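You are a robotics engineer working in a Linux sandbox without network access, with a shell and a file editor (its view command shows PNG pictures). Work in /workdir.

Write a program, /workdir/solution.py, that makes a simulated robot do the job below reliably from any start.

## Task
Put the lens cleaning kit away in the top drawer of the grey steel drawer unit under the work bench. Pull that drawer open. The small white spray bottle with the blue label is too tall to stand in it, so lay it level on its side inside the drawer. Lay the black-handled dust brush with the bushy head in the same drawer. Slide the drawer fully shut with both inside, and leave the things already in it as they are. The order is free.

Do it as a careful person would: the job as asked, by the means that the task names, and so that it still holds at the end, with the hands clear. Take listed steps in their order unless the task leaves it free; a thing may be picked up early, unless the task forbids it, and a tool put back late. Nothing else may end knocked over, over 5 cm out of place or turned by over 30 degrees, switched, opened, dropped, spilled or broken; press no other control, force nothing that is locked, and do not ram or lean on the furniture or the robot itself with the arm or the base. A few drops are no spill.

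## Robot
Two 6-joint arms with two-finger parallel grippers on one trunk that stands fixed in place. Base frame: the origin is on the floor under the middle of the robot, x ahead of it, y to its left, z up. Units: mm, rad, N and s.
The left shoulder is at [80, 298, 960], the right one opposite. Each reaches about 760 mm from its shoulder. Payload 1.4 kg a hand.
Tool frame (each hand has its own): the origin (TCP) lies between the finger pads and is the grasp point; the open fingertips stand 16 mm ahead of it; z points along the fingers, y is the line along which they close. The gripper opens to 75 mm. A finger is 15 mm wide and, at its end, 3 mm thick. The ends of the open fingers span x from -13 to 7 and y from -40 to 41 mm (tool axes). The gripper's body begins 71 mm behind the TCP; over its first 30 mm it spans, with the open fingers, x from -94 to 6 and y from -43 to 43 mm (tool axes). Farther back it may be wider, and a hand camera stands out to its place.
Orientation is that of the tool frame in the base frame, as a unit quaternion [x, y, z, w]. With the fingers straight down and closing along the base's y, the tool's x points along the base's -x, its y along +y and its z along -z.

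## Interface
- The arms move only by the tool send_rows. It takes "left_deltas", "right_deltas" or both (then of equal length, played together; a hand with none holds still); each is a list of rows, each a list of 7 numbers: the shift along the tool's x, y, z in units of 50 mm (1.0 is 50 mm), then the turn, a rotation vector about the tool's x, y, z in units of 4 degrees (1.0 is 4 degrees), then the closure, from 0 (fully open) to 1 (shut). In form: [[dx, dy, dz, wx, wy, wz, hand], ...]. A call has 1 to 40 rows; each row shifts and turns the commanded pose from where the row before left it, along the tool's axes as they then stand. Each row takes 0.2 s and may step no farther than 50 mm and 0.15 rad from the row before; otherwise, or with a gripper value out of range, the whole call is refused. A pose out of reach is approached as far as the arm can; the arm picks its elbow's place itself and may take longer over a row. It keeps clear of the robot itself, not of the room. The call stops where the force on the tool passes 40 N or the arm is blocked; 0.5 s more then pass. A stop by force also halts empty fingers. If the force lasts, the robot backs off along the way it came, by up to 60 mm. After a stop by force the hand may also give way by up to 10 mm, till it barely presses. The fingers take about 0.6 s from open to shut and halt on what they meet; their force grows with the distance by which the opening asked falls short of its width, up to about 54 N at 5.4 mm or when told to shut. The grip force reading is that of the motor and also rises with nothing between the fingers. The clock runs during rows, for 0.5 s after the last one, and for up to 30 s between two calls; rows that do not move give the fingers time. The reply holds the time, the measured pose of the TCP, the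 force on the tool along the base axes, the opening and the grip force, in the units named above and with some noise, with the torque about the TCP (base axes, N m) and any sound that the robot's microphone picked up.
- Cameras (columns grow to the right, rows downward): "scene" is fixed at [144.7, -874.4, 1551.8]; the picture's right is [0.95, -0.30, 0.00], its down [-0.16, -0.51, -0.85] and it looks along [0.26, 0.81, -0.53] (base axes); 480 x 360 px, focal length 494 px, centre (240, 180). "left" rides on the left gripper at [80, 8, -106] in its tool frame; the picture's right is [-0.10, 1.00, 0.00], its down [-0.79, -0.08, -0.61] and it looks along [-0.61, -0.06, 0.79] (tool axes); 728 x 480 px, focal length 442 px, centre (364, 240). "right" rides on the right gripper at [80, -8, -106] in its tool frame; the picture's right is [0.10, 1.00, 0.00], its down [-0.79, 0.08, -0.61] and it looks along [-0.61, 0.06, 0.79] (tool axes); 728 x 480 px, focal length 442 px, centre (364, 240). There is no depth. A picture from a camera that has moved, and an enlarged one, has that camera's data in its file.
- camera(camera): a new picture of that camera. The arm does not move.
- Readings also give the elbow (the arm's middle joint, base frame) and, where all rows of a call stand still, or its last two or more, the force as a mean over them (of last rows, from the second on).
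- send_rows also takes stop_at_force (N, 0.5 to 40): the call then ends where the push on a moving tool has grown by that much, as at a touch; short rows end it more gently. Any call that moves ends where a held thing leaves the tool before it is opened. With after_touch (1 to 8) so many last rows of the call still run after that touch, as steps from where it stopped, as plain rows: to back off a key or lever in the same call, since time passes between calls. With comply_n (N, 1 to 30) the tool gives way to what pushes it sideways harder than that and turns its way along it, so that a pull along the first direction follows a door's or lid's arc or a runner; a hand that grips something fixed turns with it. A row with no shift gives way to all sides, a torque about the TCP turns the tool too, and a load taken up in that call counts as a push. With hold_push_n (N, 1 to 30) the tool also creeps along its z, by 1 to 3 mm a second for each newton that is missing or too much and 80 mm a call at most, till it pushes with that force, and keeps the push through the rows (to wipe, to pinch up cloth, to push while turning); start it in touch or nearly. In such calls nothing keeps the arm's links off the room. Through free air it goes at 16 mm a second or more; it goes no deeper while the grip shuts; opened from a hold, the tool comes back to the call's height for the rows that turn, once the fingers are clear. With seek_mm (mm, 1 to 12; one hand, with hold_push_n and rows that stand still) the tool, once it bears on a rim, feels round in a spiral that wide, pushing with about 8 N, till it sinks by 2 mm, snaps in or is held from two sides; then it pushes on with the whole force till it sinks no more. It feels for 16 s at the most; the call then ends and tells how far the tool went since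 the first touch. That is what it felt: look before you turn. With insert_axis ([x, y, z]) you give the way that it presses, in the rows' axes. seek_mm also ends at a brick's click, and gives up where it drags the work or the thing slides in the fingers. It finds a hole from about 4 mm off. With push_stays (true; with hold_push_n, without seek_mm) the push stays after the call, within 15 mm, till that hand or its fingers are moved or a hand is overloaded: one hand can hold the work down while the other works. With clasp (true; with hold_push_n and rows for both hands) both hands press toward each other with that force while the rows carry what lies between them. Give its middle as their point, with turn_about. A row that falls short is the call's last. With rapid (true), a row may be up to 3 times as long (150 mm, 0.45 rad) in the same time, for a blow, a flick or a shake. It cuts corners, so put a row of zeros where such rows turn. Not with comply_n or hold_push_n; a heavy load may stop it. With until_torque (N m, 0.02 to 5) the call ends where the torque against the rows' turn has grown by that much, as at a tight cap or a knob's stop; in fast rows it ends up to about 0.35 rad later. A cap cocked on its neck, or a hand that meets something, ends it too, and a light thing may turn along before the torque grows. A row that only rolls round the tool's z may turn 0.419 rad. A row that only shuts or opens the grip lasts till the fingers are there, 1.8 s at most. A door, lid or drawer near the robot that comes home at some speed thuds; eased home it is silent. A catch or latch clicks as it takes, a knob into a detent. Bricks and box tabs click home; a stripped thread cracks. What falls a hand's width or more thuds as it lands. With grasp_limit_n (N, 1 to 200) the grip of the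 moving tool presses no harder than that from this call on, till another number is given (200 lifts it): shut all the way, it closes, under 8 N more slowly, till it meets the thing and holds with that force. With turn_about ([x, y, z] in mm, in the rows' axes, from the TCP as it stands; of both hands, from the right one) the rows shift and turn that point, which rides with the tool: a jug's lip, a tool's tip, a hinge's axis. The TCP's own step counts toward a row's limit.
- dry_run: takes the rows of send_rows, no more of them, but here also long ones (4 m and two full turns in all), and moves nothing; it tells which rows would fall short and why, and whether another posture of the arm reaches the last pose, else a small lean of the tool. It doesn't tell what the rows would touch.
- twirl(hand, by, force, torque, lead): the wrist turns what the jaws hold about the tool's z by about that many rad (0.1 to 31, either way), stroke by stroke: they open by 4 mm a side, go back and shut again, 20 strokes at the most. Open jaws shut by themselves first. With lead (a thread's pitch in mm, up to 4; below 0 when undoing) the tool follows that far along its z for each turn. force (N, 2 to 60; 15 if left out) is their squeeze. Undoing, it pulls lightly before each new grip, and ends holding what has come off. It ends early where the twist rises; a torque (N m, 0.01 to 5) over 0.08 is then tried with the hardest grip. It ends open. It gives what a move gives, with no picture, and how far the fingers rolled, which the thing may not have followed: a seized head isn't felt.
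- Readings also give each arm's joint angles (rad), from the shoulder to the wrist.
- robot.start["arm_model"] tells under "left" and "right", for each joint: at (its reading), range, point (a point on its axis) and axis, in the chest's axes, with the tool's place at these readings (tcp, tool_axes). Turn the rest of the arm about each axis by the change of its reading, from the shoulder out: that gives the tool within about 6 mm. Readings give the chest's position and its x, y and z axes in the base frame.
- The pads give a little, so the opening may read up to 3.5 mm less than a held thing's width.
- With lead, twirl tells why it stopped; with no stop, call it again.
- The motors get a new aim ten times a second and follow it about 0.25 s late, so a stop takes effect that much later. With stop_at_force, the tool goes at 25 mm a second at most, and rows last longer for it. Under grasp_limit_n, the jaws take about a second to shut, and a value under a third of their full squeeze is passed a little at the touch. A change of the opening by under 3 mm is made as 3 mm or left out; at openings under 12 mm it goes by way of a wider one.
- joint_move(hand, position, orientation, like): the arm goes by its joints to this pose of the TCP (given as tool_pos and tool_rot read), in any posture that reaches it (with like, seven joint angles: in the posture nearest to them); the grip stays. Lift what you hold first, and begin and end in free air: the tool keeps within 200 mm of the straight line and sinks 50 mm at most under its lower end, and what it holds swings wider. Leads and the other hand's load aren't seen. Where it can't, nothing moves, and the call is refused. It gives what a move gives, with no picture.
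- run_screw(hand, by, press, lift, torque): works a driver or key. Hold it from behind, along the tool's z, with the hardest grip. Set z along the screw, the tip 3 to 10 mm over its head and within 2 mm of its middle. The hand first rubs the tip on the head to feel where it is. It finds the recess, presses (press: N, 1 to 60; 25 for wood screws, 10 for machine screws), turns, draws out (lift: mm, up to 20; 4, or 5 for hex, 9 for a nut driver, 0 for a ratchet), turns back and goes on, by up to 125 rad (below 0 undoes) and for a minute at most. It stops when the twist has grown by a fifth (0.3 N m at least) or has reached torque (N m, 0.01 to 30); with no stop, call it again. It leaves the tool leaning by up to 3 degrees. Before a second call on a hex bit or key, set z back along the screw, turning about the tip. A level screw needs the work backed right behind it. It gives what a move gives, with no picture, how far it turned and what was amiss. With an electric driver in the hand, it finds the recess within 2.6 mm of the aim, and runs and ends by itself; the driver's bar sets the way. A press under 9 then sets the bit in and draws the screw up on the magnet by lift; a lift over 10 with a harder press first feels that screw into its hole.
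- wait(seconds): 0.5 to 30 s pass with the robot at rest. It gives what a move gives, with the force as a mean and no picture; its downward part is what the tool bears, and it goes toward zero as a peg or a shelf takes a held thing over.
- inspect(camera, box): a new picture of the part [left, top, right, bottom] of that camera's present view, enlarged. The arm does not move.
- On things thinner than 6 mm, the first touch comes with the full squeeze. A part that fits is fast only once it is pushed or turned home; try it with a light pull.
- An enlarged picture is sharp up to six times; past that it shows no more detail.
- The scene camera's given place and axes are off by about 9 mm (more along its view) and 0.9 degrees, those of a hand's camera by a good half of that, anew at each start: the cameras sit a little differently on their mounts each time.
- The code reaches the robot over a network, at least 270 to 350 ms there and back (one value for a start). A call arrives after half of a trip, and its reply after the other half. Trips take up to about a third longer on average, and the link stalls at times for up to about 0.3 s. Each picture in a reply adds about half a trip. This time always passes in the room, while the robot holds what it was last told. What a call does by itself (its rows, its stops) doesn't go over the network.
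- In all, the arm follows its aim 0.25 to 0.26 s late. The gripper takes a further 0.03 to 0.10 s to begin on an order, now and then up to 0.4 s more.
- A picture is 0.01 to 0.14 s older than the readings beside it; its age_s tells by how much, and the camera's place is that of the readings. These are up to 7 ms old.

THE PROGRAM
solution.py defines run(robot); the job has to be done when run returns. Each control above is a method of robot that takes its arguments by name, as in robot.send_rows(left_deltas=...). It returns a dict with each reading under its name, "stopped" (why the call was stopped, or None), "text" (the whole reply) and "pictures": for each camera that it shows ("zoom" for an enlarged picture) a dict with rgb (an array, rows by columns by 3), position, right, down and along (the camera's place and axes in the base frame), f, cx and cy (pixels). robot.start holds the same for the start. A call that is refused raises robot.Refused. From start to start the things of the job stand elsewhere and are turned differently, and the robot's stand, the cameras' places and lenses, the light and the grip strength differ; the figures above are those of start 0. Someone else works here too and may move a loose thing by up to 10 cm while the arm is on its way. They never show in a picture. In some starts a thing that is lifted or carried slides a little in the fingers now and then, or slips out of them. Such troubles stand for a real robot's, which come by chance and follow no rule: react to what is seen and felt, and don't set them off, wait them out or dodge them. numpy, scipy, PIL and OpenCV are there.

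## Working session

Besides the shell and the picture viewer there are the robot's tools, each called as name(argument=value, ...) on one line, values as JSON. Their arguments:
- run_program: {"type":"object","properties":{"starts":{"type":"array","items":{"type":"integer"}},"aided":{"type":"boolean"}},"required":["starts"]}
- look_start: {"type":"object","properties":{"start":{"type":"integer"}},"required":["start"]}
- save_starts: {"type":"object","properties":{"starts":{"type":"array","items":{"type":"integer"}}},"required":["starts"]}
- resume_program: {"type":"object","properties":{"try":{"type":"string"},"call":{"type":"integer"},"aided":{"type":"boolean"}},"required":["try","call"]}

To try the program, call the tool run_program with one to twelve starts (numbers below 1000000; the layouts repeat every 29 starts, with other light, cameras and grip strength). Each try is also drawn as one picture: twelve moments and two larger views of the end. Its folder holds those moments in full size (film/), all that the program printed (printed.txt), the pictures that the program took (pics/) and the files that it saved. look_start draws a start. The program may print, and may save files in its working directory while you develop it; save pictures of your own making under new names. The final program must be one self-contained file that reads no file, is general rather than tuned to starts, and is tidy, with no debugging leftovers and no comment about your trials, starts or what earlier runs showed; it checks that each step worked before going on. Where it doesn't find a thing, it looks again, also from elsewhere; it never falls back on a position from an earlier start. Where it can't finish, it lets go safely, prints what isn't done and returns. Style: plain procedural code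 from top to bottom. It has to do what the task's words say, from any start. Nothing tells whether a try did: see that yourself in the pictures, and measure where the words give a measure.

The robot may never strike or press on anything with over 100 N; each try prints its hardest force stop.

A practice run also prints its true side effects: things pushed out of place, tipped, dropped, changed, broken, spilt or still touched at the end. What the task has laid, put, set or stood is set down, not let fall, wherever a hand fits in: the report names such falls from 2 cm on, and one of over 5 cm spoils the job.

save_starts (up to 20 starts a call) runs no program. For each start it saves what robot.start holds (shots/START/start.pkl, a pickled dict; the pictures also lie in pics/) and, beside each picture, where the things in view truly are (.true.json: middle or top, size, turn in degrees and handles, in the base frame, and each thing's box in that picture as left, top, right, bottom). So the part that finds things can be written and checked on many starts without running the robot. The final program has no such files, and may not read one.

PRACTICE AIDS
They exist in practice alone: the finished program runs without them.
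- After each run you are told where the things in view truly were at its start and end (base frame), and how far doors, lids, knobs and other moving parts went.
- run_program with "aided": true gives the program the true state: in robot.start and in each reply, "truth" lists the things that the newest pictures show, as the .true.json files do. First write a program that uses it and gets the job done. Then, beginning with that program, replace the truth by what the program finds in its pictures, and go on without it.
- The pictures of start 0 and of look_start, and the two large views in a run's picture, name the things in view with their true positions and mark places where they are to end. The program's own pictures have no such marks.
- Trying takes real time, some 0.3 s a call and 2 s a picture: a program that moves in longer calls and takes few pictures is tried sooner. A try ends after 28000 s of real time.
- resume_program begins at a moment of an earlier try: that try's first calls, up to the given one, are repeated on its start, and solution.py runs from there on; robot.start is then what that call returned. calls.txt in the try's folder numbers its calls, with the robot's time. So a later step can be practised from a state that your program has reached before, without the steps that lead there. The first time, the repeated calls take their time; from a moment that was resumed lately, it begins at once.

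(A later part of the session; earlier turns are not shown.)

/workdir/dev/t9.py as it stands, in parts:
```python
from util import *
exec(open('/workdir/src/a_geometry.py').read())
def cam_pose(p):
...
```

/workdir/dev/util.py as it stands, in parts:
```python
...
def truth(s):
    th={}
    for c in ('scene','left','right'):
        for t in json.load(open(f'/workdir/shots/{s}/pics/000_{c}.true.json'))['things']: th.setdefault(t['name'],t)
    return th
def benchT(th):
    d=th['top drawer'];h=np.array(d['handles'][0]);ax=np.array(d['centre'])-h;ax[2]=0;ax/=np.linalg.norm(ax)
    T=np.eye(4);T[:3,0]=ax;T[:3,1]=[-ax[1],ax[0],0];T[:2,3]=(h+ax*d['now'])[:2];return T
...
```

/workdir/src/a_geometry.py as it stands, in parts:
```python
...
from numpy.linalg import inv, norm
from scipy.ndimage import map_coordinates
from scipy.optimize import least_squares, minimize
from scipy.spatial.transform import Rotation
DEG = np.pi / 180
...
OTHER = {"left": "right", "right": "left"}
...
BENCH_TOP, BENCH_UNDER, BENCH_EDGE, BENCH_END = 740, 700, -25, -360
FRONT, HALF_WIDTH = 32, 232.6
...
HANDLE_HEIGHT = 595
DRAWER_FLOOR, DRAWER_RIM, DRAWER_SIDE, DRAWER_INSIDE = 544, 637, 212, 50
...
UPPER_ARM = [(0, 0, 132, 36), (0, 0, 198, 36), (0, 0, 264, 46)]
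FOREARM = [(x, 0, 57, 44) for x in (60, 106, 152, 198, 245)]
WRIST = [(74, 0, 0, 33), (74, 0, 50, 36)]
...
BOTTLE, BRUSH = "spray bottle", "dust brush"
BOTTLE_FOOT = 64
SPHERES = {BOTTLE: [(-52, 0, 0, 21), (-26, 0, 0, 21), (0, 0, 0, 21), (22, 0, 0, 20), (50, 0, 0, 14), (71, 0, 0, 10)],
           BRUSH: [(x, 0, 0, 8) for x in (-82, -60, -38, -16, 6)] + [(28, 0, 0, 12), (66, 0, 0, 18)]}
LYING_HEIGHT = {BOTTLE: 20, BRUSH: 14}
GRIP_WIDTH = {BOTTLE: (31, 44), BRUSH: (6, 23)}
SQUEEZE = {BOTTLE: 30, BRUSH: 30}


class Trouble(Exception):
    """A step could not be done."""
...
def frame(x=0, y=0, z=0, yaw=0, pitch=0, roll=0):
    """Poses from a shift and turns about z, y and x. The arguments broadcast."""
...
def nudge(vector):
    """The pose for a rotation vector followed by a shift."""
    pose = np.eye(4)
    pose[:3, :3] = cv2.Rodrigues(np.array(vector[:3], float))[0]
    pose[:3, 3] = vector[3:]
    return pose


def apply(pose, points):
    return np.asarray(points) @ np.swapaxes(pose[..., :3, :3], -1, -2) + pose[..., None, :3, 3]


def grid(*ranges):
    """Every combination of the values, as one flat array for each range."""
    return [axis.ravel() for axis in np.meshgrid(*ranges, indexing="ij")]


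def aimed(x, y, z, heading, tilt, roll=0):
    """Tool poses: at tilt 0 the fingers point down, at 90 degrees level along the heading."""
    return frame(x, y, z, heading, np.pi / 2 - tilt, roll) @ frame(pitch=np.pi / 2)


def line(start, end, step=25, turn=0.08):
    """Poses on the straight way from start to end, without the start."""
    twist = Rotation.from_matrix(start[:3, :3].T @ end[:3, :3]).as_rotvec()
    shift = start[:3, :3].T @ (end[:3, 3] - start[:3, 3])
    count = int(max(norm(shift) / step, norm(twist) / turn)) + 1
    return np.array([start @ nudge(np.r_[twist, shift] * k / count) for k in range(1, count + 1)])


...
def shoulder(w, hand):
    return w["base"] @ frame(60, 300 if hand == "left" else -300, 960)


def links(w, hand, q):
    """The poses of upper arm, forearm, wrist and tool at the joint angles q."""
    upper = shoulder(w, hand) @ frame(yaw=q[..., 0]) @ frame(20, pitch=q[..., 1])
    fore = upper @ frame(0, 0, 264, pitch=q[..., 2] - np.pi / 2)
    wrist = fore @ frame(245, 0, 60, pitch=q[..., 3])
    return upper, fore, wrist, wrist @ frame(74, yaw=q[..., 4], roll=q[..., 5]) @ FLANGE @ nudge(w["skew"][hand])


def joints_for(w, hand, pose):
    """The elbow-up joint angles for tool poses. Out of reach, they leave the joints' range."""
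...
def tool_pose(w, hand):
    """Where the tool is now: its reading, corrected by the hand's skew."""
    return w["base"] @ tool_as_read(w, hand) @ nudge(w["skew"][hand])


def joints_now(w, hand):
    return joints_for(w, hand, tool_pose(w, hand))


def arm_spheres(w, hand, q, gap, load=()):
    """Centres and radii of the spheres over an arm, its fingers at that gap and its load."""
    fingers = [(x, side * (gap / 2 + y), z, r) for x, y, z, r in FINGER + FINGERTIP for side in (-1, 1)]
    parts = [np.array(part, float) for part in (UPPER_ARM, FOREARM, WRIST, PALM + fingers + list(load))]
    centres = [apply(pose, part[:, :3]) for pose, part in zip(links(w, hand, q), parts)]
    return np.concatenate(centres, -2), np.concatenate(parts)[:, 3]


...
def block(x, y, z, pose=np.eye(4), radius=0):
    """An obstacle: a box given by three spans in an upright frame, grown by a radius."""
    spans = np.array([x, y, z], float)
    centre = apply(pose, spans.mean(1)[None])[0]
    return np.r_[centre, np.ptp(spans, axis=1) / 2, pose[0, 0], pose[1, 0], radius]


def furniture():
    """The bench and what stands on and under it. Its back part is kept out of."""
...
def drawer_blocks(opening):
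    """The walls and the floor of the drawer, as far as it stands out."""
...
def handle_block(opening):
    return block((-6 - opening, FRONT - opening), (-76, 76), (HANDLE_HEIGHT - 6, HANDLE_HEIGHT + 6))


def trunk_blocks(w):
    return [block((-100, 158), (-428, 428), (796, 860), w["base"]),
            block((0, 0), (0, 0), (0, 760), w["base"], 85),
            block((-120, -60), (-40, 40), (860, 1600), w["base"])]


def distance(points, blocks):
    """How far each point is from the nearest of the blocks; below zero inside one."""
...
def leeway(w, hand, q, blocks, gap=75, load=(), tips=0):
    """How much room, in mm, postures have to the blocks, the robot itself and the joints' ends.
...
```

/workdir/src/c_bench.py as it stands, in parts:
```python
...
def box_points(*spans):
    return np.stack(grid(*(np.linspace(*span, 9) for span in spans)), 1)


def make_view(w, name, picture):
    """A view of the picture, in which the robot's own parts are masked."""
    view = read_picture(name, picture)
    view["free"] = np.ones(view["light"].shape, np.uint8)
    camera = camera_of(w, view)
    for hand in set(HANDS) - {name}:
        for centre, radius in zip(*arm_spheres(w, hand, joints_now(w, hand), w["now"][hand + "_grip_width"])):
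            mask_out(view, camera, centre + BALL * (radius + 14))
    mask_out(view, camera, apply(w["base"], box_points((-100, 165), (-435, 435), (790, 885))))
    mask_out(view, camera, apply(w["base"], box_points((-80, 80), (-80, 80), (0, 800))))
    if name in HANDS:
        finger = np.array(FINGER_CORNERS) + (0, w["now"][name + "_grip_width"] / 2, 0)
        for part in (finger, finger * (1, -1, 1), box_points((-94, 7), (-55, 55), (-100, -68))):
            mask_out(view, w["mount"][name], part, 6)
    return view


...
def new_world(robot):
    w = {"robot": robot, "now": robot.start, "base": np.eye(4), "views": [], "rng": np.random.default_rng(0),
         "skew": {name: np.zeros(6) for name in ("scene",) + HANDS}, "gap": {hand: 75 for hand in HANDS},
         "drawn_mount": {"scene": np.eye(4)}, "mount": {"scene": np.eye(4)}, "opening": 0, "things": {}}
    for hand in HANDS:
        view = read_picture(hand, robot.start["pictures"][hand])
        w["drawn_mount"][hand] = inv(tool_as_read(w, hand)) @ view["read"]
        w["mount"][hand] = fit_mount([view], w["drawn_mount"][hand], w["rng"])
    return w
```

View /workdir/dev/a.png

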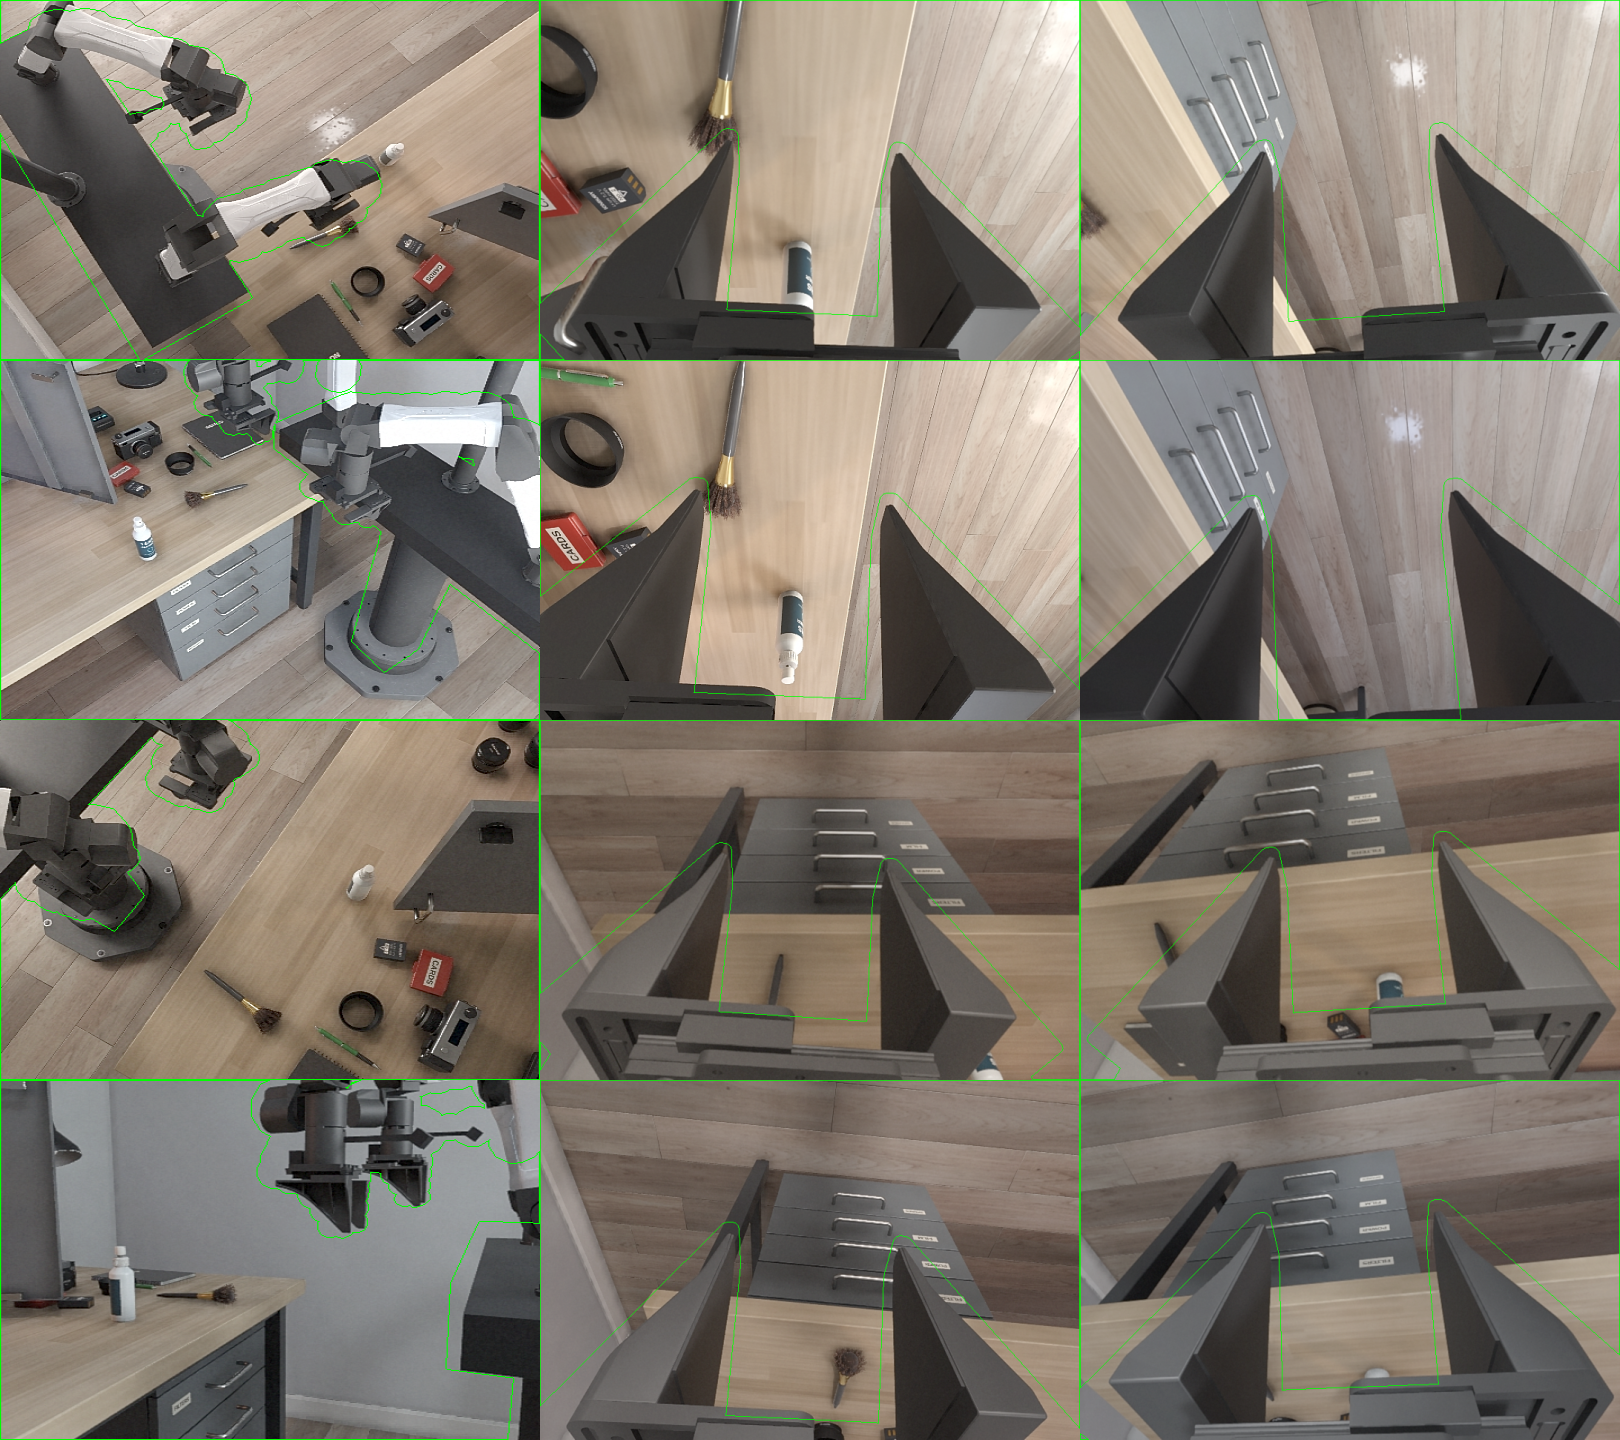

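```bash
cd /workdir; sed -i 's/box_points((-94, 7), (-55, 55), (-100, -68))/box_points((-94, 10), (-60, 60), (-100, -66))/' src/c_bench.py
cat > src/d_motion.py <<'E'


# ---------------------------------------------------------------- moving

def ball_blocks(centres, radii):
    return [np.r_[centre, 0, 0, 0, 1, 0, radius] for centre, radius in zip(centres, radii)]


def thing_blocks(w, name):
    """A thing where it was seen; while that is unknown, all the space that it may take up."""
    if name not in w["things"]:
        return [block((BENCH_EDGE, 340), (BENCH_END, 380), (BENCH_TOP, 885))]
    spheres = np.array(SPHERES[name])
    return ball_blocks(apply(w["things"][name], spheres[:, :3]), spheres[:, 3])


def room_blocks(w, without=None):
    """The furniture, the drawer and the loose things, but for the one named."""
    things = [one for name in SPHERES if name != without for one in thing_blocks(w, name)]
    return furniture() + drawer_blocks(w["opening"]) + [handle_block(w["opening"])] + things + w["contents"]


def arm_blocks(w, hand):
    centres, radii = arm_spheres(w, hand, joints_now(w, hand), 75)
    count = len(UPPER_ARM + FOREARM + WRIST)
    gripper = apply(tool_pose(w, hand), [(-45, 0, -90), (-10, 0, -25), (70, 0, -122)])
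    return ball_blocks(centres[:count], radii[:count]) + ball_blocks(gripper, (75, 55, 45))


def room_at(w, hand, poses, blocks, gap=75, load=(), tips=0):
    return leeway(w, hand, joints_for(w, hand, poses), blocks, gap, load, tips)


def play(w, hand, poses, **options):
    """Run the tool from where it is through the poses. Tells why it was stopped, if it was."""
    path = np.array([tool_pose(w, hand), *poses]) @ inv(nudge(w["skew"][hand]))
    steps = inv(path[:-1]) @ path[1:]
    turns = Rotation.from_matrix(steps[:, :3, :3]).as_rotvec()
    rows = np.c_[steps[:, :3, 3] / 50, turns / (4 * DEG), np.full(len(steps), 1 - w["gap"][hand] / 75)]
    for first in range(0, len(rows), 40):
        w["now"] = w["robot"].send_rows(**{hand + "_deltas": rows[first:first + 40].tolist()}, **options)
        if w["now"]["stopped"]:
            return w["now"]["stopped"]
    return None


def set_gap(w, hand, gap, **options):
    """Open or shut the fingers. Tells how far apart they end."""
    w["gap"][hand] = gap
    play(w, hand, [tool_pose(w, hand)] * 3, **options)
    return w["now"][hand + "_grip_width"]


def slide(w, hand, goal, step=20, within=None):
    """Go straight to the goal, and make up for the joints' give till the tool is that near to it."""
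    for _ in range(4):
        stopped = play(w, hand, line(tool_pose(w, hand), goal, step))
        if stopped:
            raise Trouble(f"the {hand} arm was stopped: {stopped}")
        if within is None or norm(tool_pose(w, hand)[:3, 3] - goal[:3, 3]) < within:
            return


def find_way(w, hand, goal, blocks, load=()):
    """Joint angles on a way to the goal's that keeps clear of the blocks, or None.

    The way is a straight line plus three sine waves for each joint. A load is kept low, and
    over the bench or the drawer.
    """
    start, gap = joints_now(w, hand), max(w["gap"][hand], w["now"][hand + "_grip_width"])
    ends = leeway(w, hand, np.array([start, goal]), blocks, gap, load)
    underneath = [block((20, 300), (-300, 500), (0, 810)), block((110 - w["opening"], 300), (-150, 150), (0, 810))]

    def ways(waves, count):
        share = np.linspace(0, 1, count)[:, None]
        return start + share * (goal - start) + np.sin(np.pi * share * (1, 2, 3)) @ waves

    def shortfall(q):
        tool = links(w, hand, q)[3][..., :3, 3]
        wanted = np.minimum(ends[0] + 0.3 * norm(tool - tool[..., :1, :], axis=-1),
                            ends[1] + 0.3 * norm(tool - tool[..., -1:, :], axis=-1))
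        return np.maximum(np.minimum(wanted, 35) - leeway(w, hand, q, blocks, gap, load), 0), tool

    best, spread = np.zeros((3, 6)), np.outer((0.5, 0.25, 0.12), np.ones(6))
    for attempt in range(30):
        if shortfall(ways(best, 90))[0].max() < (5 if attempt < 8 else 18) and (attempt > 3 or not len(load)):
            return ways(best, 300)
        if attempt in (14, 22):
            spread = np.outer((0.9, 0.5, 0.25), np.ones(6))
        waves = best + spread * w["rng"].normal(size=(200, 3, 6)) * (np.arange(200) > 0)[:, None, None]
        q = ways(waves, 24)
        short, tool = shortfall(q)
        cost = short.max(1) + 2 * short.mean(1) + 3 * norm(np.diff(q, axis=1), axis=-1).sum(1)
        if len(load):
            cost += 0.3 * np.maximum(distance(tool, underneath), 0).mean(1)
        elite = waves[np.argsort(cost)[:16]]
        best, spread = elite[0], 0.3 * spread + 0.7 * np.sqrt(((elite - elite[0]) ** 2).mean(0)) + 0.01
    return None


def travel(w, hand, goal, without=None, load=()):
    """Bring the tool to the goal through free air, starting and ending gently."""
    blocks = room_blocks(w, without) + arm_blocks(w, OTHER[hand])
    q = find_way(w, hand, joints_for(w, hand, goal), blocks, load)
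    if q is None:
        raise Trouble(f"the {hand} arm has no clear way")
    poses = links(w, hand, q)[3]
    shifts = norm(np.diff(poses[:, :3, 3], axis=0), axis=1)
    turns = Rotation.from_matrix((inv(poses[:-1]) @ poses[1:])[:, :3, :3]).magnitude()
    rows = np.r_[0, np.cumsum(np.max([shifts / 36, turns / 0.11, abs(np.diff(q, axis=0)).max(1) / 0.14], 0))]
    count = int(rows[-1] * (1.5 if len(load) else 1)) + 4
    pace = np.cumsum(np.minimum(np.minimum(np.arange(count) + 1, np.arange(count, 0, -1)), 3))
    marks = np.interp(rows[-1] * pace / pace[-1], rows, np.arange(len(q)))
    q = np.stack([np.interp(marks, np.arange(len(q)), joint) for joint in q.T], 1)
    stopped = play(w, hand, links(w, hand, q)[3])
    if stopped:
        raise Trouble(f"the {hand} arm was stopped: {stopped}")


def park(w, hand):
    """Put an arm where it is out of the other's way and clear of everything."""
    if w["parked"].get(hand) is not None and norm(tool_pose(w, hand)[:3, 3] - w["parked"][hand]) < 40:
        return
    swing, lean, elbow, pitch = grid(np.arange(-2.2, 2.3, 0.2), (-0.7, -0.3, 0.1), (1.3, 1.8), (0.6, 1.2))
    q = np.stack([swing, lean, elbow, pitch, 0 * swing, 0 * swing], 1)
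    centres, radii = arm_spheres(w, hand, q, 75)
    work = [block((-330, 280), (-260, 260), (500, 1000))] + ball_blocks([shoulder(w, OTHER[hand])[:3, 3]], [200])
    room = leeway(w, hand, q, room_blocks(w) + arm_blocks(w, OTHER[hand]))
    score = (4 * np.minimum(room, 50) + np.minimum((distance(centres[:, 3:], work) - radii[3:]).min(1), 300)
             - 15 * norm(q - joints_now(w, hand), axis=1))
    travel(w, hand, links(w, hand, q[score.argmax()])[3])
    w["parked"][hand] = tool_pose(w, hand)[:3, 3]
E
cat > src/f_steps.py <<'E'


# ---------------------------------------------------------------- the drawer

def handle_ways(w, hand, openings):
    """For each of the openings in turn: the roomiest way for the hand on the handle up to it.

    The fingers close over and under the bar, so the hand can roll about it on the way.
    """
    tilts = np.arange(0, 91, 10) * DEG
    roll, y, yaw, tilt = (a.reshape(-1, len(tilts))
                          for a in grid((-np.pi / 2, np.pi / 2), (-30, 0, 30), np.arange(-40, 41, 10) * DEG, tilts))
    grips = frame(-2, y, HANDLE_HEIGHT, pitch=np.pi / 2 - tilt) @ frame(yaw=yaw, roll=roll) @ frame(pitch=np.pi / 2)
    awkward = 10 * abs(yaw) + 0.1 * abs(y) + 25 * np.maximum(45 * DEG - tilt, 0)
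    things = [one for name in SPHERES for one in thing_blocks(w, name) if one[2] > DRAWER_RIM]
    tables, ways = [], []
    for opening in openings:
        poses, blocks = frame(-opening) @ grips, furniture() + drawer_blocks(opening) + things
        front = box_points((-opening, FRONT - opening), (-HALF_WIDTH, HALF_WIDTH), (DRAWER_FLOOR, DRAWER_RIM))
        held = np.minimum(room_at(w, hand, poses, blocks, HANDLE_GAP, tips=20), distance(front, trunk_blocks(w)).min())
        off = room_at(w, hand, poses @ frame(z=-BACK_OFF), blocks, HANDLE_GAP)
        held, off = np.minimum(held, 25) - awkward, np.minimum(off, 25) - awkward
        tables.append(np.minimum(held, maximum_filter1d(tables[-1], 3) if tables else off))
        ending = np.minimum(tables[-1], off)
        grip, k = np.unravel_index(ending.argmax(), ending.shape)
        chosen = [k]
        for table in tables[-2::-1]:
            near = np.clip(chosen[0] + np.array([0, -1, 1]), 0, len(tilts) - 1)
            chosen.insert(0, near[np.minimum(table[grip, near], ending.max()).argmax()])
        ways.append((ending.max(), frame(-openings[:len(chosen)]) @ grips[grip, chosen]))
    return ways


def take_handle(w, hand, grip):
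    park(w, OTHER[hand])
    w["gap"][hand] = HANDLE_GAP
    travel(w, hand, grip @ frame(z=-BACK_OFF))
    slide(w, hand, grip @ frame(z=-BACK_OFF), within=3)
    slide(w, hand, grip, 12, within=2.5)
    if not 5 < set_gap(w, hand, 0, grasp_limit_n=200) < 16:
        let_go(w, hand, HANDLE_GAP, frame(z=-BACK_OFF))
        raise Trouble("the fingers missed the handle")


def let_go(w, hand, gap, away):
    """Open the fingers to that gap and draw the tool back by `away`, given in its own axes."""
    set_gap(w, hand, gap)
    slide(w, hand, tool_pose(w, hand) @ away, 12, within=8)


def draw_along(w, hand, way):
    """Move the gripped handle along the way, and keep count of the drawer's opening."""
    before = tool_pose(w, hand)
    offset = frame(*(before[:3, 3] - way[0][:3, 3]))
    poses = np.concatenate([line(start, end, 12, 0.07) for start, end in zip(way, way[1:])])
    stopped = play(w, hand, offset @ poses)
    holds = w["now"][hand + "_grip_width"] > 5
    if holds:
        w["opening"] -= tool_pose(w, hand)[0, 3] - before[0, 3]
    return holds and not stopped


def open_drawer(w):
    openings = np.arange(w["opening"], 321, 20)
    choices = [(min(room, 12) * 8 + (opening if room > 6 else 0) + room, hand, way)
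               for hand in HANDS for opening, (room, way) in zip(openings, handle_ways(w, hand, openings))]
    _, hand, way = max(choices, key=lambda choice: choice[0])
    log(w, "pull", hand, len(way))
    take_handle(w, hand, way[0])
    draw_along(w, hand, way)
    log(w, "pulled", hand, w["opening"])
    let_go(w, hand, HANDLE_GAP, frame(z=-BACK_OFF))
    log(w, "released", hand)


def shut_drawer(w):
    openings = np.linspace(w["opening"], 0, int(w["opening"] / 20) + 2)
    _, way, hand = max((handle_ways(w, hand, openings)[-1] + (hand,) for hand in HANDS), key=lambda choice: choice[0])
    take_handle(w, hand, way[0])
    draw_along(w, hand, way)
    log(w, "pushed", hand, w["opening"])
    for _ in range(6):
        before = tool_pose(w, hand)
        draw_along(w, hand, [before, frame(5) @ before])
        log(w, "pushed", hand, w["opening"])
    w["opening"] = 0
    slide(w, hand, frame(-20) @ tool_pose(w, hand))
    let_go(w, hand, HANDLE_GAP, frame(z=-BACK_OFF))


# ---------------------------------------------------------------- putting a thing away

def stands(pose):
    return pose[2, 0] > 0.7


def load_of(name, grip):
    """The spheres over a thing in the tool's frame, when the tool has that pose on it."""
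    spheres = np.array(SPHERES[name], float)
    return list(np.c_[apply(inv(grip), spheres[:, :3]), spheres[:, 3]])


def best_berth(w, hand, name, grip):
    """The roomiest pose for the thing in the drawer, when it is held with that grip."""
    x, y, yaw, roll = grid(np.arange(DRAWER_INSIDE + 45 - w["opening"], -40, 22), np.arange(-80, 171, 25),
                           np.arange(0, 360, 22.5) * DEG, (0, -0.2, 0.2))
    berths = frame(x, y, DRAWER_FLOOR + LYING_HEIGHT[name], yaw, 0, roll)
    blocks, gap, load = room_blocks(w, name), GRIP_WIDTH[name][1] + 10, load_of(name, grip)
    walls = [one for one in blocks if not np.array_equal(one, drawer_blocks(w["opening"])[-1])]
    spheres = np.array(SPHERES[name])
    score = np.minimum((distance(apply(berths, spheres[:, :3]), walls) - spheres[:, 3]).min(1), 30)
    for lift, tips in ((0, 30), (ABOVE_BERTH, 0), (ABOVE_BERTH / 2, 0)):
        good = score > max(score.max() - 40, -10)
        room = room_at(w, hand, frame(z=lift) @ berths[good] @ grip, blocks, gap, load, tips)
        score[good], score[~good] = np.minimum(score[good], room), -99
    score -= 15 * abs(roll) + 4 * abs(np.sin(yaw)) + 3 * abs(np.sin(2 * yaw))
    return score.max(), berths[score.argmax()]


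def best_take(w, hand, name, grip):
    """The roomiest tool pose that takes the thing with that grip, turned any way about its length."""
    pose = w["things"][name]
    roll = np.arange(-180, 180, 10) * DEG if stands(pose) else np.array([0, -0.15, 0.15])
    tools = pose @ frame(roll=roll) @ grip
    blocks = room_blocks(w, name)
    score = np.minimum.reduce([room_at(w, hand, tools, blocks, OPEN_GAP[name], tips=0 if stands(pose) else 30),
                               room_at(w, hand, tools @ frame(z=-ABOVE_THING), blocks),
                               room_at(w, hand, frame(z=LIFT) @ tools, blocks, OPEN_GAP[name]), 30 + 0 * roll])
    turn = norm(joints_for(w, hand, tools) - joints_now(w, hand), axis=1)
    score -= turn + (0 if stands(pose) else 30 * abs(roll))
    return score.max(), tools[score.argmax()]


def plan_transfer(w, name, hands=HANDS):
    """The hand and the grip with which the thing is best both taken and laid down."""
    tilts = (25, 32, 40, 48) if stands(w["things"][name]) else (0, 15, 30)
    plans = []
    for hand in hands:
        for heading, tilt in zip(*grid((0, np.pi), np.r_[tilts, np.negative(tilts)] * DEG)):
            grip = aimed(0, 0, 0, heading, tilt) @ frame(z=-GRIP_SHORT[name])
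            room = best_take(w, hand, name, grip)[0] - 10 * abs(tilt)
            plans.append((room, hand, grip))
    best = (-99, None, None)
    for room, hand, grip in sorted(plans, key=lambda plan: -plan[0]):
        if room > best[0] + 2:
            best = max(best, (min(room, best_berth(w, hand, name, grip)[0]), hand, grip), key=lambda plan: plan[0])
    return best
E
python3 - <<'E'
p='/workdir/src/a_geometry.py';s=open(p).read()
s=s.replace("SQUEEZE = {BOTTLE: 30, BRUSH: 30}\n","""OPEN_GAP = {BOTTLE: 75, BRUSH: 50}
GRIP_SHORT = {BOTTLE: 2, BRUSH: 4}
SQUEEZE = 30

# Moves: the fingers' gap at the handle, and the lengths of the straight ways to and from things.
HANDLE_GAP, BACK_OFF, ABOVE_THING, LIFT, ABOVE_BERTH = 40, 45, 70, 35, 110
""")
s=s.replace("import map_coordinates","import map_coordinates, maximum_filter1d").replace("least_squares, minimize","least_squares")
open(p,'w').write(s)
p='/workdir/src/c_bench.py';s=open(p).read()
s=s.replace('''"opening": 0, "things": {}}''','''"opening": 0, "things": {},
         "contents": [], "parked": {}}''')
open(p,'w').write(s)
E
cat > dev/f2.py <<'E'
import sys,time,types;from util import *
for f in('a_geometry','b_edges','c_bench','d_motion','f_steps'): exec(open(f'/workdir/src/{f}.py').read())
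def truepose(w,t):
    c=apply(w['base'],[t['centre']])[0];yaw=t['yaw']*DEG+np.arctan2(w['base'][1,0],w['base'][0,0])
    if 'spray' in t['name']: return frame(c[0],c[1],BENCH_TOP+BOTTLE_FOOT,0,-np.pi/2)
    return frame(c[0],c[1],BENCH_TOP+14,yaw)
def world(s):
    th=truth(s);w=dict(base=inv(benchT(th)),skew={h:np.zeros(6) for h in HANDS},now=start(s),opening=0,contents=[],parked={},gap={h:75 for h in HANDS},rng=np.random.default_rng(0))
    for k in (29,58,0):
        if s+k<69: th={**truth(s+k),**th}
    w['things']={BOTTLE:truepose(w,th['lens cleaner spray']),BRUSH:truepose(w,th['dust brush'])}
    return w
def one(s):
    w=world(s);t0=time.time();openings=np.arange(0,321,20)
    ch=[(min(room,12)*8+(o if room>6 else 0)+room,hand,o,room,way) for hand in HANDS for o,(room,way) in zip(openings,handle_ways(w,hand,openings))]
    _,hand,o,room,way=max(ch,key=lambda c:c[0]);t1=time.time()
    out=f'{s} {hand} {o} room {room:.0f} tilt {np.degrees(np.arccos(-way[[0,-1],2,2]))} {t1-t0:.1f}s'
    w['opening']=o-10;w['contents']=ball_blocks([(u-o+10,-150,545) for u in(115,215,315)],[35]*3)
    for name in(BOTTLE,BRUSH):
        t1=time.time();room,hand,grip=plan_transfer(w,name)
        if hand is None: out+=' | NONE';continue
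        a,tool=best_take(w,hand,name,grip);b,berth=best_berth(w,hand,name,grip)
        out+=f' | {hand} {a:.0f} {b:.0f} gz {np.degrees(np.arcsin(grip[0,2])):.0f} gx{grip[0,0]:.0f} berth {berth[:2,3]} {np.degrees(np.arctan2(berth[1,0],berth[0,0])):.0f} {time.time()-t1:.1f}s'
        w['things'][name]=berth
    return out
if __name__=='__main__':
    from multiprocessing import Pool
    for x in Pool(2).map(one,eval(sys.argv[1])): print(x)
E
cd dev; OMP_NUM_THREADS=1 python3 f2.py 'range(29)'
```

```text
0 left 320 room 18 tilt [60. 40.] 0.5s | left 28 25 gz -40 gx1 berth [-171.   -5.] 90 0.5s | left 28 18 gz -30 gx1 berth [-105.   20.] 90 0.3s
1 right 220 room 9 tilt [50. 30.] 0.5s | left 9 -4 gz -25 gx-1 berth [-71.  45.] -112 0.3s | right -64 -7 gz -0 gx1 berth [-115.  -30.] 112 0.2s
2 right 320 room 20 tilt [70.3 50.7] 0.4s | left 28 23 gz -25 gx-1 berth [-105.  120.] -135 0.3s | left -64 21 gz 0 gx-1 berth [-149.   20.] 0 0.2s
3 left 320 room 21 tilt [60. 40.] 0.4s | left 28 25 gz -25 gx-1 berth [-171.   20.] -90 0.3s | right 28 18 gz -30 gx1 berth [-83.  45.] -90 0.2s
4 left 180 room 17 tilt [60.5 41. ] 0.5s | left -57 -18 gz -40 gx1 berth [-53. 145.] 112 0.3s | right 21 -23 gz 30 gx-1 berth [-53. -80.] 45 0.2s
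5 left 200 room 17 tilt [60.5 41. ] 0.5s | left 28 -7 gz -25 gx-1 berth [-73. 120.] -90 0.5s | left -64 -9 gz 0 gx-1 berth [-95.  45.] -90 0.2s
6 left 220 room 11 tilt [62. 44.] 0.5s | left 9 -4 gz -25 gx-1 berth [-71.  70.] -112 0.3s | right -64 -13 gz 0 gx-1 berth [-71. -80.] 112 0.2s
7 right 320 room 19 tilt [71.3 52.8] 0.5s | left 28 16 gz -32 gx-1 berth [-105.  -55.] 158 0.5s | right -64 22 gz -0 gx1 berth [-149.   95.] 90 0.3s
8 right 320 room 16 tilt [71.3 52.8] 0.4s | left 28 25 gz -40 gx1 berth [-171.   -5.] 90 0.3s | right -64 16 gz 0 gx-1 berth [-105.   95.] -90 0.2s
9 right 320 room 20 tilt [70.3 50.7] 0.3s | right 28 25 gz -25 gx-1 berth [-171.   -5.] 90 0.2s | left 28 18 gz -30 gx1 berth [-105.   20.] 90 0.2s
10 right 320 room 23 tilt [70.3 50.7] 0.3s | left 28 25 gz -40 gx1 berth [-171.   -5.] 90 0.4s | left 27 18 gz 30 gx-1 berth [-105.   20.] -90 0.2s
11 left 220 room 17 tilt [60.5 41. ] 0.3s | left 9 -4 gz -25 gx-1 berth [-71.  70.] -112 0.2s | right -64 -15 gz -0 gx1 berth [-71. -80.] -67 0.1s
12 left 320 room 19 tilt [71.3 52.8] 0.4s | left 28 25 gz -25 gx-1 berth [-171.   -5.] 90 0.4s | right 29 18 gz 30 gx-1 berth [-83.  45.] 90 0.3s
13 left 320 room 23 tilt [70.3 50.7] 0.4s | left 28 25 gz -25 gx-1 berth [-171.   20.] -90 0.3s | right 29 18 gz 30 gx-1 berth [-83.  45.] 90 0.2s
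14 right 300 room 17 tilt [80.6 62. ] 0.4s | left 28 25 gz -40 gx1 berth [-151.   -5.] 90 0.5s | left 28 8 gz 30 gx-1 berth [-85.  70.] -45 0.2s
15 left 320 room 18 tilt [60. 40.] 0.3s | right 8 17 gz -25 gx-1 berth [-105.  -55.] 180 0.2s | right 28 22 gz -30 gx1 berth [-171.   70.] -90 0.2s
16 left 320 room 22 tilt [71.3 52.8] 0.2s | left 29 25 gz -40 gx1 berth [-171.   -5.] 90 0.3s | left 28 22 gz 0 gx-1 berth [-105.   70.] -90 0.3s
17 right 180 room 14 tilt [60.5 41. ] 0.3s | left 21 -18 gz -48 gx1 berth [-53.  -5.] -158 0.3s | right 21 -12 gz -30 gx1 berth [-53.  95.] -90 0.1s
18 left 320 room 18 tilt [60. 40.] 0.3s | right 27 16 gz -32 gx-1 berth [-105.   -5.] -158 0.2s | right 28 5 gz -30 gx1 berth [-83. -80.] 180 0.1s
19 right 320 room 18 tilt [60. 40.] 0.3s | right 28 23 gz -25 gx-1 berth [-127.   70.] -112 0.2s | right -64 15 gz -0 gx1 berth [-193.   95.] 90 0.1s
20 right 320 room 25 tilt [70. 50.] 0.4s | left 28 25 gz -40 gx1 berth [-171.   -5.] 90 0.4s | right -64 16 gz -0 gx1 berth [-105.   95.] 90 0.2s
21 right 320 room 25 tilt [70. 50.] 0.3s | right 28 25 gz -25 gx-1 berth [-171.   -5.] 90 0.2s | left -58 11 gz -30 gx-1 berth [-105.  120.] 180 0.1s
22 left 240 room 10 tilt [67.5 54.1] 0.1s | left 29 13 gz -40 gx1 berth [-91.  -5.] 90 0.4s | left 29 1 gz 15 gx-1 berth [-113.   70.] -112 0.2s
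23 left 320 room 15 tilt [74.8 60.5] 0.2s | right 28 8 gz -25 gx-1 berth [-105.  -55.] -135 0.2s | right 29 -1 gz -30 gx1 berth [-215.  -30.] -90 0.2s
24 right 320 room 23 tilt [70.3 50.7] 0.3s | left 28 25 gz -40 gx1 berth [-171.   -5.] 90 0.4s | right -64 16 gz -0 gx1 berth [-105.   95.] 90 0.2s
25 left 180 room 11 tilt [60.5 41. ] 0.3s | left 27 -18 gz -48 gx1 berth [-53.  -5.] -158 0.3s | right 28 -13 gz -30 gx1 berth [-53.  95.] -90 0.1s
26 right 160 room 12 tilt [60.5 41. ] 0.3s | NONE | NONE
27 left 320 room 14 tilt [62.  52.8] 0.2s | right 28 23 gz -25 gx-1 berth [-171.  -30.] 45 0.2s | right 29 21 gz 0 gx-1 berth [-149.   70.] 0 0.3s
28 left 320 room 25 tilt [70. 50.] 0.3s | right 9 14 gz -25 gx-1 berth [-105.  -30.] -158 0.2s | right 29 6 gz 0 gx-1 berth [-149.  -80.] 0 0.2s
```

```bash
cd /workdir/dev; cat > f3.py <<'E'
from f2 import *
w=world(1);print(w['things'][BRUSH],truth(1)['dust brush'])
g=aimed(0,0,0,0,0)@frame(z=-4)
for h in HANDS:
  for g in (aimed(0,0,0,0,0)@frame(z=-4),aimed(0,0,0,np.pi,0)@frame(z=-4)):
    T=(w['things'][BRUSH]@g)[None];q=joints_for(w,h,T);c,r=arm_spheres(w,h,q,50);print(h,np.round(q,2).tolist(),[round(float((distance(c,[b])-r).min())) for b in room_blocks(w,BRUSH)+trunk_blocks(w)])
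ds=np.arange(140,341,20)
for s in (1,4,5,6,11,17,22,25,26,14):
    w=world(s);print(s,w['base'][:2,3],round(np.degrees(np.arctan2(w['base'][1,0],w['base'][0,0]))))
    for h in HANDS:
        sg,v,psi,tau=grid([-1,1],[-40,0,40],np.arange(-60,61,10)*DEG,np.arange(-10,91,10)*DEG)
        A=[];B=[];C=[]
        for d in ds:
            S=room_at(w,h,frame(-d,v,595,pitch=np.pi/2-tau)@frame(yaw=psi,roll=sg*np.pi/2)@frame(pitch=np.pi/2),furniture()+drawer_blocks(d),30,tips=20);k=S.argmax()
            A.append(f'{S[k]:.0f}({tau[k]/DEG:.0f},{psi[k]/DEG:.0f})')
            y,hd,ti=grid(np.arange(-180,181,30),np.array([90,-90])*DEG,np.arange(-50,51,10)*DEG)
            S=room_at(w,h,aimed(41-d,y,632,hd,ti),furniture(),40);k=S.argmax();B.append(f'{S[k]:.0f}({y[k]},{ti[k]/DEG:.0f})')
        print('  ',h,' '.join(A));print('     rim',' '.join(B))
E
python3 f3.py
```

```text
[[  -0.3   -0.9    0.   114. ]
 [   0.9   -0.3    0.  -165.5]
 [  -0.     0.     1.   754. ]
 [   0.     0.     0.     1. ]] {'name': 'dust brush', 'centre': [644.0, -147.0, 756.0], 'size': [173.0, 31.0, 31.0], 'yaw': 103.0, 'tilt': 0, 'foot_top_z': [740.0, 771.0], 'box': [211, 163, 229, 176]}
left [[-0.61, 1.51, 0.24, 1.39, 0.0, -2.41]] [-7, 36, 181, 90, 238, 234, 368, 599, 446, 324, 329, 707, 132, 127, 120, 118, 120, 121, 119, 75, 228, 263]
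left [[-0.69, 1.52, 0.24, 1.38, -0.0, 0.65]] [24, 70, 198, 115, 239, 262, 390, 591, 469, 356, 365, 759, 137, 156, 150, 149, 151, 157, 157, 72, 219, 252]
right [[0.33, 1.51, 0.24, 1.4, 0.0, -1.47]] [-3, 37, 80, 87, 265, 155, 291, 678, 364, 319, 314, 551, 173, 122, 112, 107, 107, 113, 110, 82, 264, 302]
right [[0.18, 1.51, 0.24, 1.4, -0.0, 1.53]] [-3, 37, 84, 87, 263, 138, 263, 673, 334, 345, 345, 531, 171, 159, 144, 132, 125, 125, 128, 84, 281, 320]
1 [-541.4  -83. ] 6
   left 30(80,30) 30(80,30) 27(50,10) 23(50,20) 19(40,20) 16(30,10) 10(20,-10) 7(20,10) 3(10,-10) -3(0,-30) -3(0,0)
     rim 25(-180,40) 45(-180,30) 65(-180,30) 85(-180,30) 105(-180,40) 121(-90,20) 128(90,10) 132(180,-20) 126(180,-30) 108(180,-40) 92(180,-50)
   right 30(60,40) 29(50,0) 27(50,-10) 25(40,0) 19(40,-20) 16(30,-10) 10(20,10) 10(20,-10) 3(10,10) 1(10,-10) -3(0,0)
     rim 25(-180,0) 45(-180,10) 65(-180,20) 85(-120,20) 105(-90,20) 125(-30,20) 121(-150,-10) 106(-150,-20) 90(-180,-30) 72(-150,-30) 54(30,0)
4 [-541.5   24.4] -2
   left 30(60,0) 29(50,0) 25(50,10) 23(40,10) 19(40,20) 16(30,10) 10(20,-10) 5(20,20) 3(10,-10) -3(0,-30) -3(0,0)
     rim 25(-180,50) 45(-180,50) 65(-180,50) 85(-180,50) 105(-120,40) 125(0,20) 122(150,-10) 108(180,-30) 92(180,-30) 74(180,-40) 56(180,-40)
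   right 30(60,0) 29(50,0) 25(40,10) 23(40,-10) 19(40,-20) 14(30,-10) 10(20,0) 5(20,-20) 3(10,0) -3(0,0) -3(0,0)
     rim 25(-180,0) 45(-180,20) 65(-60,20) 85(0,20) 105(60,20) 123(30,20) 126(-120,-10) 119(-180,-40) 106(-180,-50) 92(-180,-50) 73(-180,-50)
5 [-555.   23.] -5
   left 31(70,0) 29(60,0) 29(50,0) 25(40,-10) 23(40,10) 19(40,20) 15(30,10) 10(20,0) 5(20,20) 3(10,0) -3(0,-20)
     rim 25(-180,50) 45(-180,50) 65(-180,40) 85(-180,50) 105(-120,40) 125(-30,30) 129(90,0) 118(180,-20) 103(150,-30) 84(120,-30) 66(180,-50)
   right 31(70,0) 29(50,0) 28(50,40) 25(40,0) 19(40,-10) 17(30,0) 13(30,-20) 10(20,-10) 3(10,10) 3(10,-10) -3(0,0)
     rim 25(-180,0) 45(-150,10) 65(-30,20) 85(30,20) 105(90,30) 121(30,30) 131(-90,10) 127(-180,-10) 119(-180,-40) 109(-180,-40) 96(-180,-50)
6 [-574.4  -71.4] 1
   left 31(70,0) 31(70,0) 30(80,20) 27(50,10) 26(70,30) 22(40,10) 19(40,20) 13(30,20) 10(20,10) 5(20,20) 3(10,10)
     rim 25(-180,40) 45(-180,40) 65(-180,30) 85(-180,30) 105(-150,30) 122(-90,30) 135(0,20) 137(180,-10) 125(180,-30) 114(180,-40) 99(180,-50)
   right 31(70,40) 30(70,40) 29(50,0) 27(50,-10) 25(40,0) 19(40,-20) 17(30,0) 10(20,10) 10(20,-10) 3(10,10) 1(10,-10)
     rim 25(-180,0) 45(-180,10) 65(-150,20) 85(-60,20) 105(-30,20) 122(-30,40) 135(-150,20) 131(-180,0) 116(-180,-10) 99(-180,-20) 81(-180,-30)
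11 [-581.6  -49.4] -2
   left 31(70,0) 31(70,0) 30(80,20) 29(50,0) 27(50,10) 24(50,20) 19(40,20) 16(30,10) 12(30,20) 5(20,20) 3(10,0)
     rim 25(-180,40) 45(-180,40) 65(-180,40) 85(-180,30) 105(-150,40) 122(-90,30) 135(0,20) 136(180,-10) 127(150,-20) 113(150,-30) 95(150,-40)
   right 31(70,40) 30(70,20) 30(60,40) 28(50,40) 25(40,10) 19(40,-20) 17(30,0) 11(30,-20) 10(20,0) 3(10,10) 3(10,0)
     rim 25(-180,0) 45(-180,10) 65(-90,20) 85(-30,20) 105(0,30) 119(-60,20) 133(-120,30) 138(-180,10) 124(-180,-10) 107(-180,-10) 89(-180,-30)
17 [-533.9  -19.4] 4
   left 29(50,0) 27(50,10) 25(40,0) 19(40,10) 17(30,0) 13(30,20) 10(20,10) 3(10,-10) 2(10,10) -3(0,-20) -7(0,10)
     rim 25(-180,50) 45(-180,40) 65(-180,40) 85(-180,40) 105(-120,30) 121(0,20) 122(150,-10) 119(180,-40) 107(180,-50) 91(180,-50) 71(180,-50)
   right 29(50,0) 27(50,-10) 25(40,10) 23(40,-10) 18(40,-20) 13(30,-20) 10(20,0) 5(20,-20) 3(10,0) -3(0,0) -4(0,0)
     rim 25(-180,0) 45(-180,10) 65(-120,20) 85(-60,20) 105(-30,20) 124(0,10) 118(-180,-20) 103(-180,-30) 85(-180,-40) 67(-180,-50) 48(-180,-50)
22 [-153.4  631.9] -132
   left 31(70,-40) 30(60,-40) 30(60,-40) 28(50,-40) 28(50,-40) 21(40,-40) 21(40,-40) 16(30,-30) 15(40,-50) 13(30,-50) 13(30,-50)
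     rim 32(180,-50) 47(150,-40) 66(150,-40) 86(180,-40) 105(180,-30) 125(-30,40) 143(150,20) 141(150,30) 141(180,20) 138(180,30) 135(180,30)
   right -62(50,-60) -62(50,-60) -62(50,-60) -62(50,-60) -62(50,-60) -62(50,-60) -62(50,-60) -62(50,-60) -62(50,-60) -62(50,-60) -62(50,-60)
     rim -62(-180,-30) -62(-180,-30) -62(-180,-30) -23(180,50) 22(180,50) 45(180,50) 57(180,50) 68(180,50) 76(180,50) 79(180,50) 81(180,50)
25 [-536.3   -8.9] -1
   left 29(50,0) 27(50,10) 25(40,0) 23(40,10) 18(40,20) 13(30,20) 10(20,0) 5(20,20) 3(10,0) -3(0,-20) -5(0,0)
     rim 25(-180,40) 45(-180,40) 65(-180,40) 85(-180,40) 105(-150,40) 121(0,10) 122(180,-20) 108(180,-30) 93(180,-40) 75(180,-50) 56(180,-50)
   right 29(50,0) 27(50,-10) 25(40,0) 22(40,-10) 17(30,0) 13(30,-20) 10(20,-10) 4(20,-20) 3(10,-10) -3(0,0) -6(0,-10)
     rim 25(-180,0) 45(-180,10) 65(-90,20) 85(-30,20) 105(0,20) 122(-30,20) 121(-180,-10) 108(-180,-50) 90(-180,-50) 71(-180,-40) 53(-180,-40)
26 [-515.9  -12. ] 2
   left 27(50,10) 25(40,0) 22(40,10) 17(30,0) 13(30,20) 10(20,10) 4(20,20) 3(10,10) -3(0,-30) -6(0,10) -8(-10,-20)
     rim 25(-180,40) 45(-180,40) 65(-180,40) 85(-180,40) 105(-120,30) 114(60,0) 109(180,-30) 101(180,-50) 83(180,-50) 65(180,-50) 46(180,-50)
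   right 27(50,-10) 25(40,0) 23(40,-10) 17(30,0) 13(30,-20) 10(20,0) 5(20,-20) 3(10,0) -3(0,0) -5(0,0) -8(-10,20)
     rim 25(-180,0) 45(-180,10) 65(-120,20) 85(-60,20) 105(-30,20) 114(-60,-10) 106(-180,-30) 89(-180,-40) 71(-180,-40) 53(-180,-50) 33(-180,-50)
14 [-400.3  284.1] -42
   left 28(50,-30) 28(50,-30) 25(40,-10) 22(40,-30) 17(30,-10) 16(30,-20) 10(20,-10) 10(20,-20) 3(10,-10) 3(10,-10) -3(0,-30)
     rim 27(180,-40) 45(150,-30) 65(150,-30) 85(-120,40) 105(-60,30) 105(-60,30) 103(-30,20) 96(-30,20) 87(-90,30) 79(-90,30) 66(-90,30)
   right 30(60,40) 30(60,40) 29(50,0) 28(50,30) 27(50,10) 27(50,10) 27(50,10) 27(50,10) 29(80,30) 28(70,20) 29(80,20)
     rim 25(-180,0) 45(-180,10) 63(-180,20) 78(-180,20) 95(-180,20) 113(-180,20) 131(-180,20) 141(-120,20) 143(-150,20) 143(-180,20) 141(-180,10)
```

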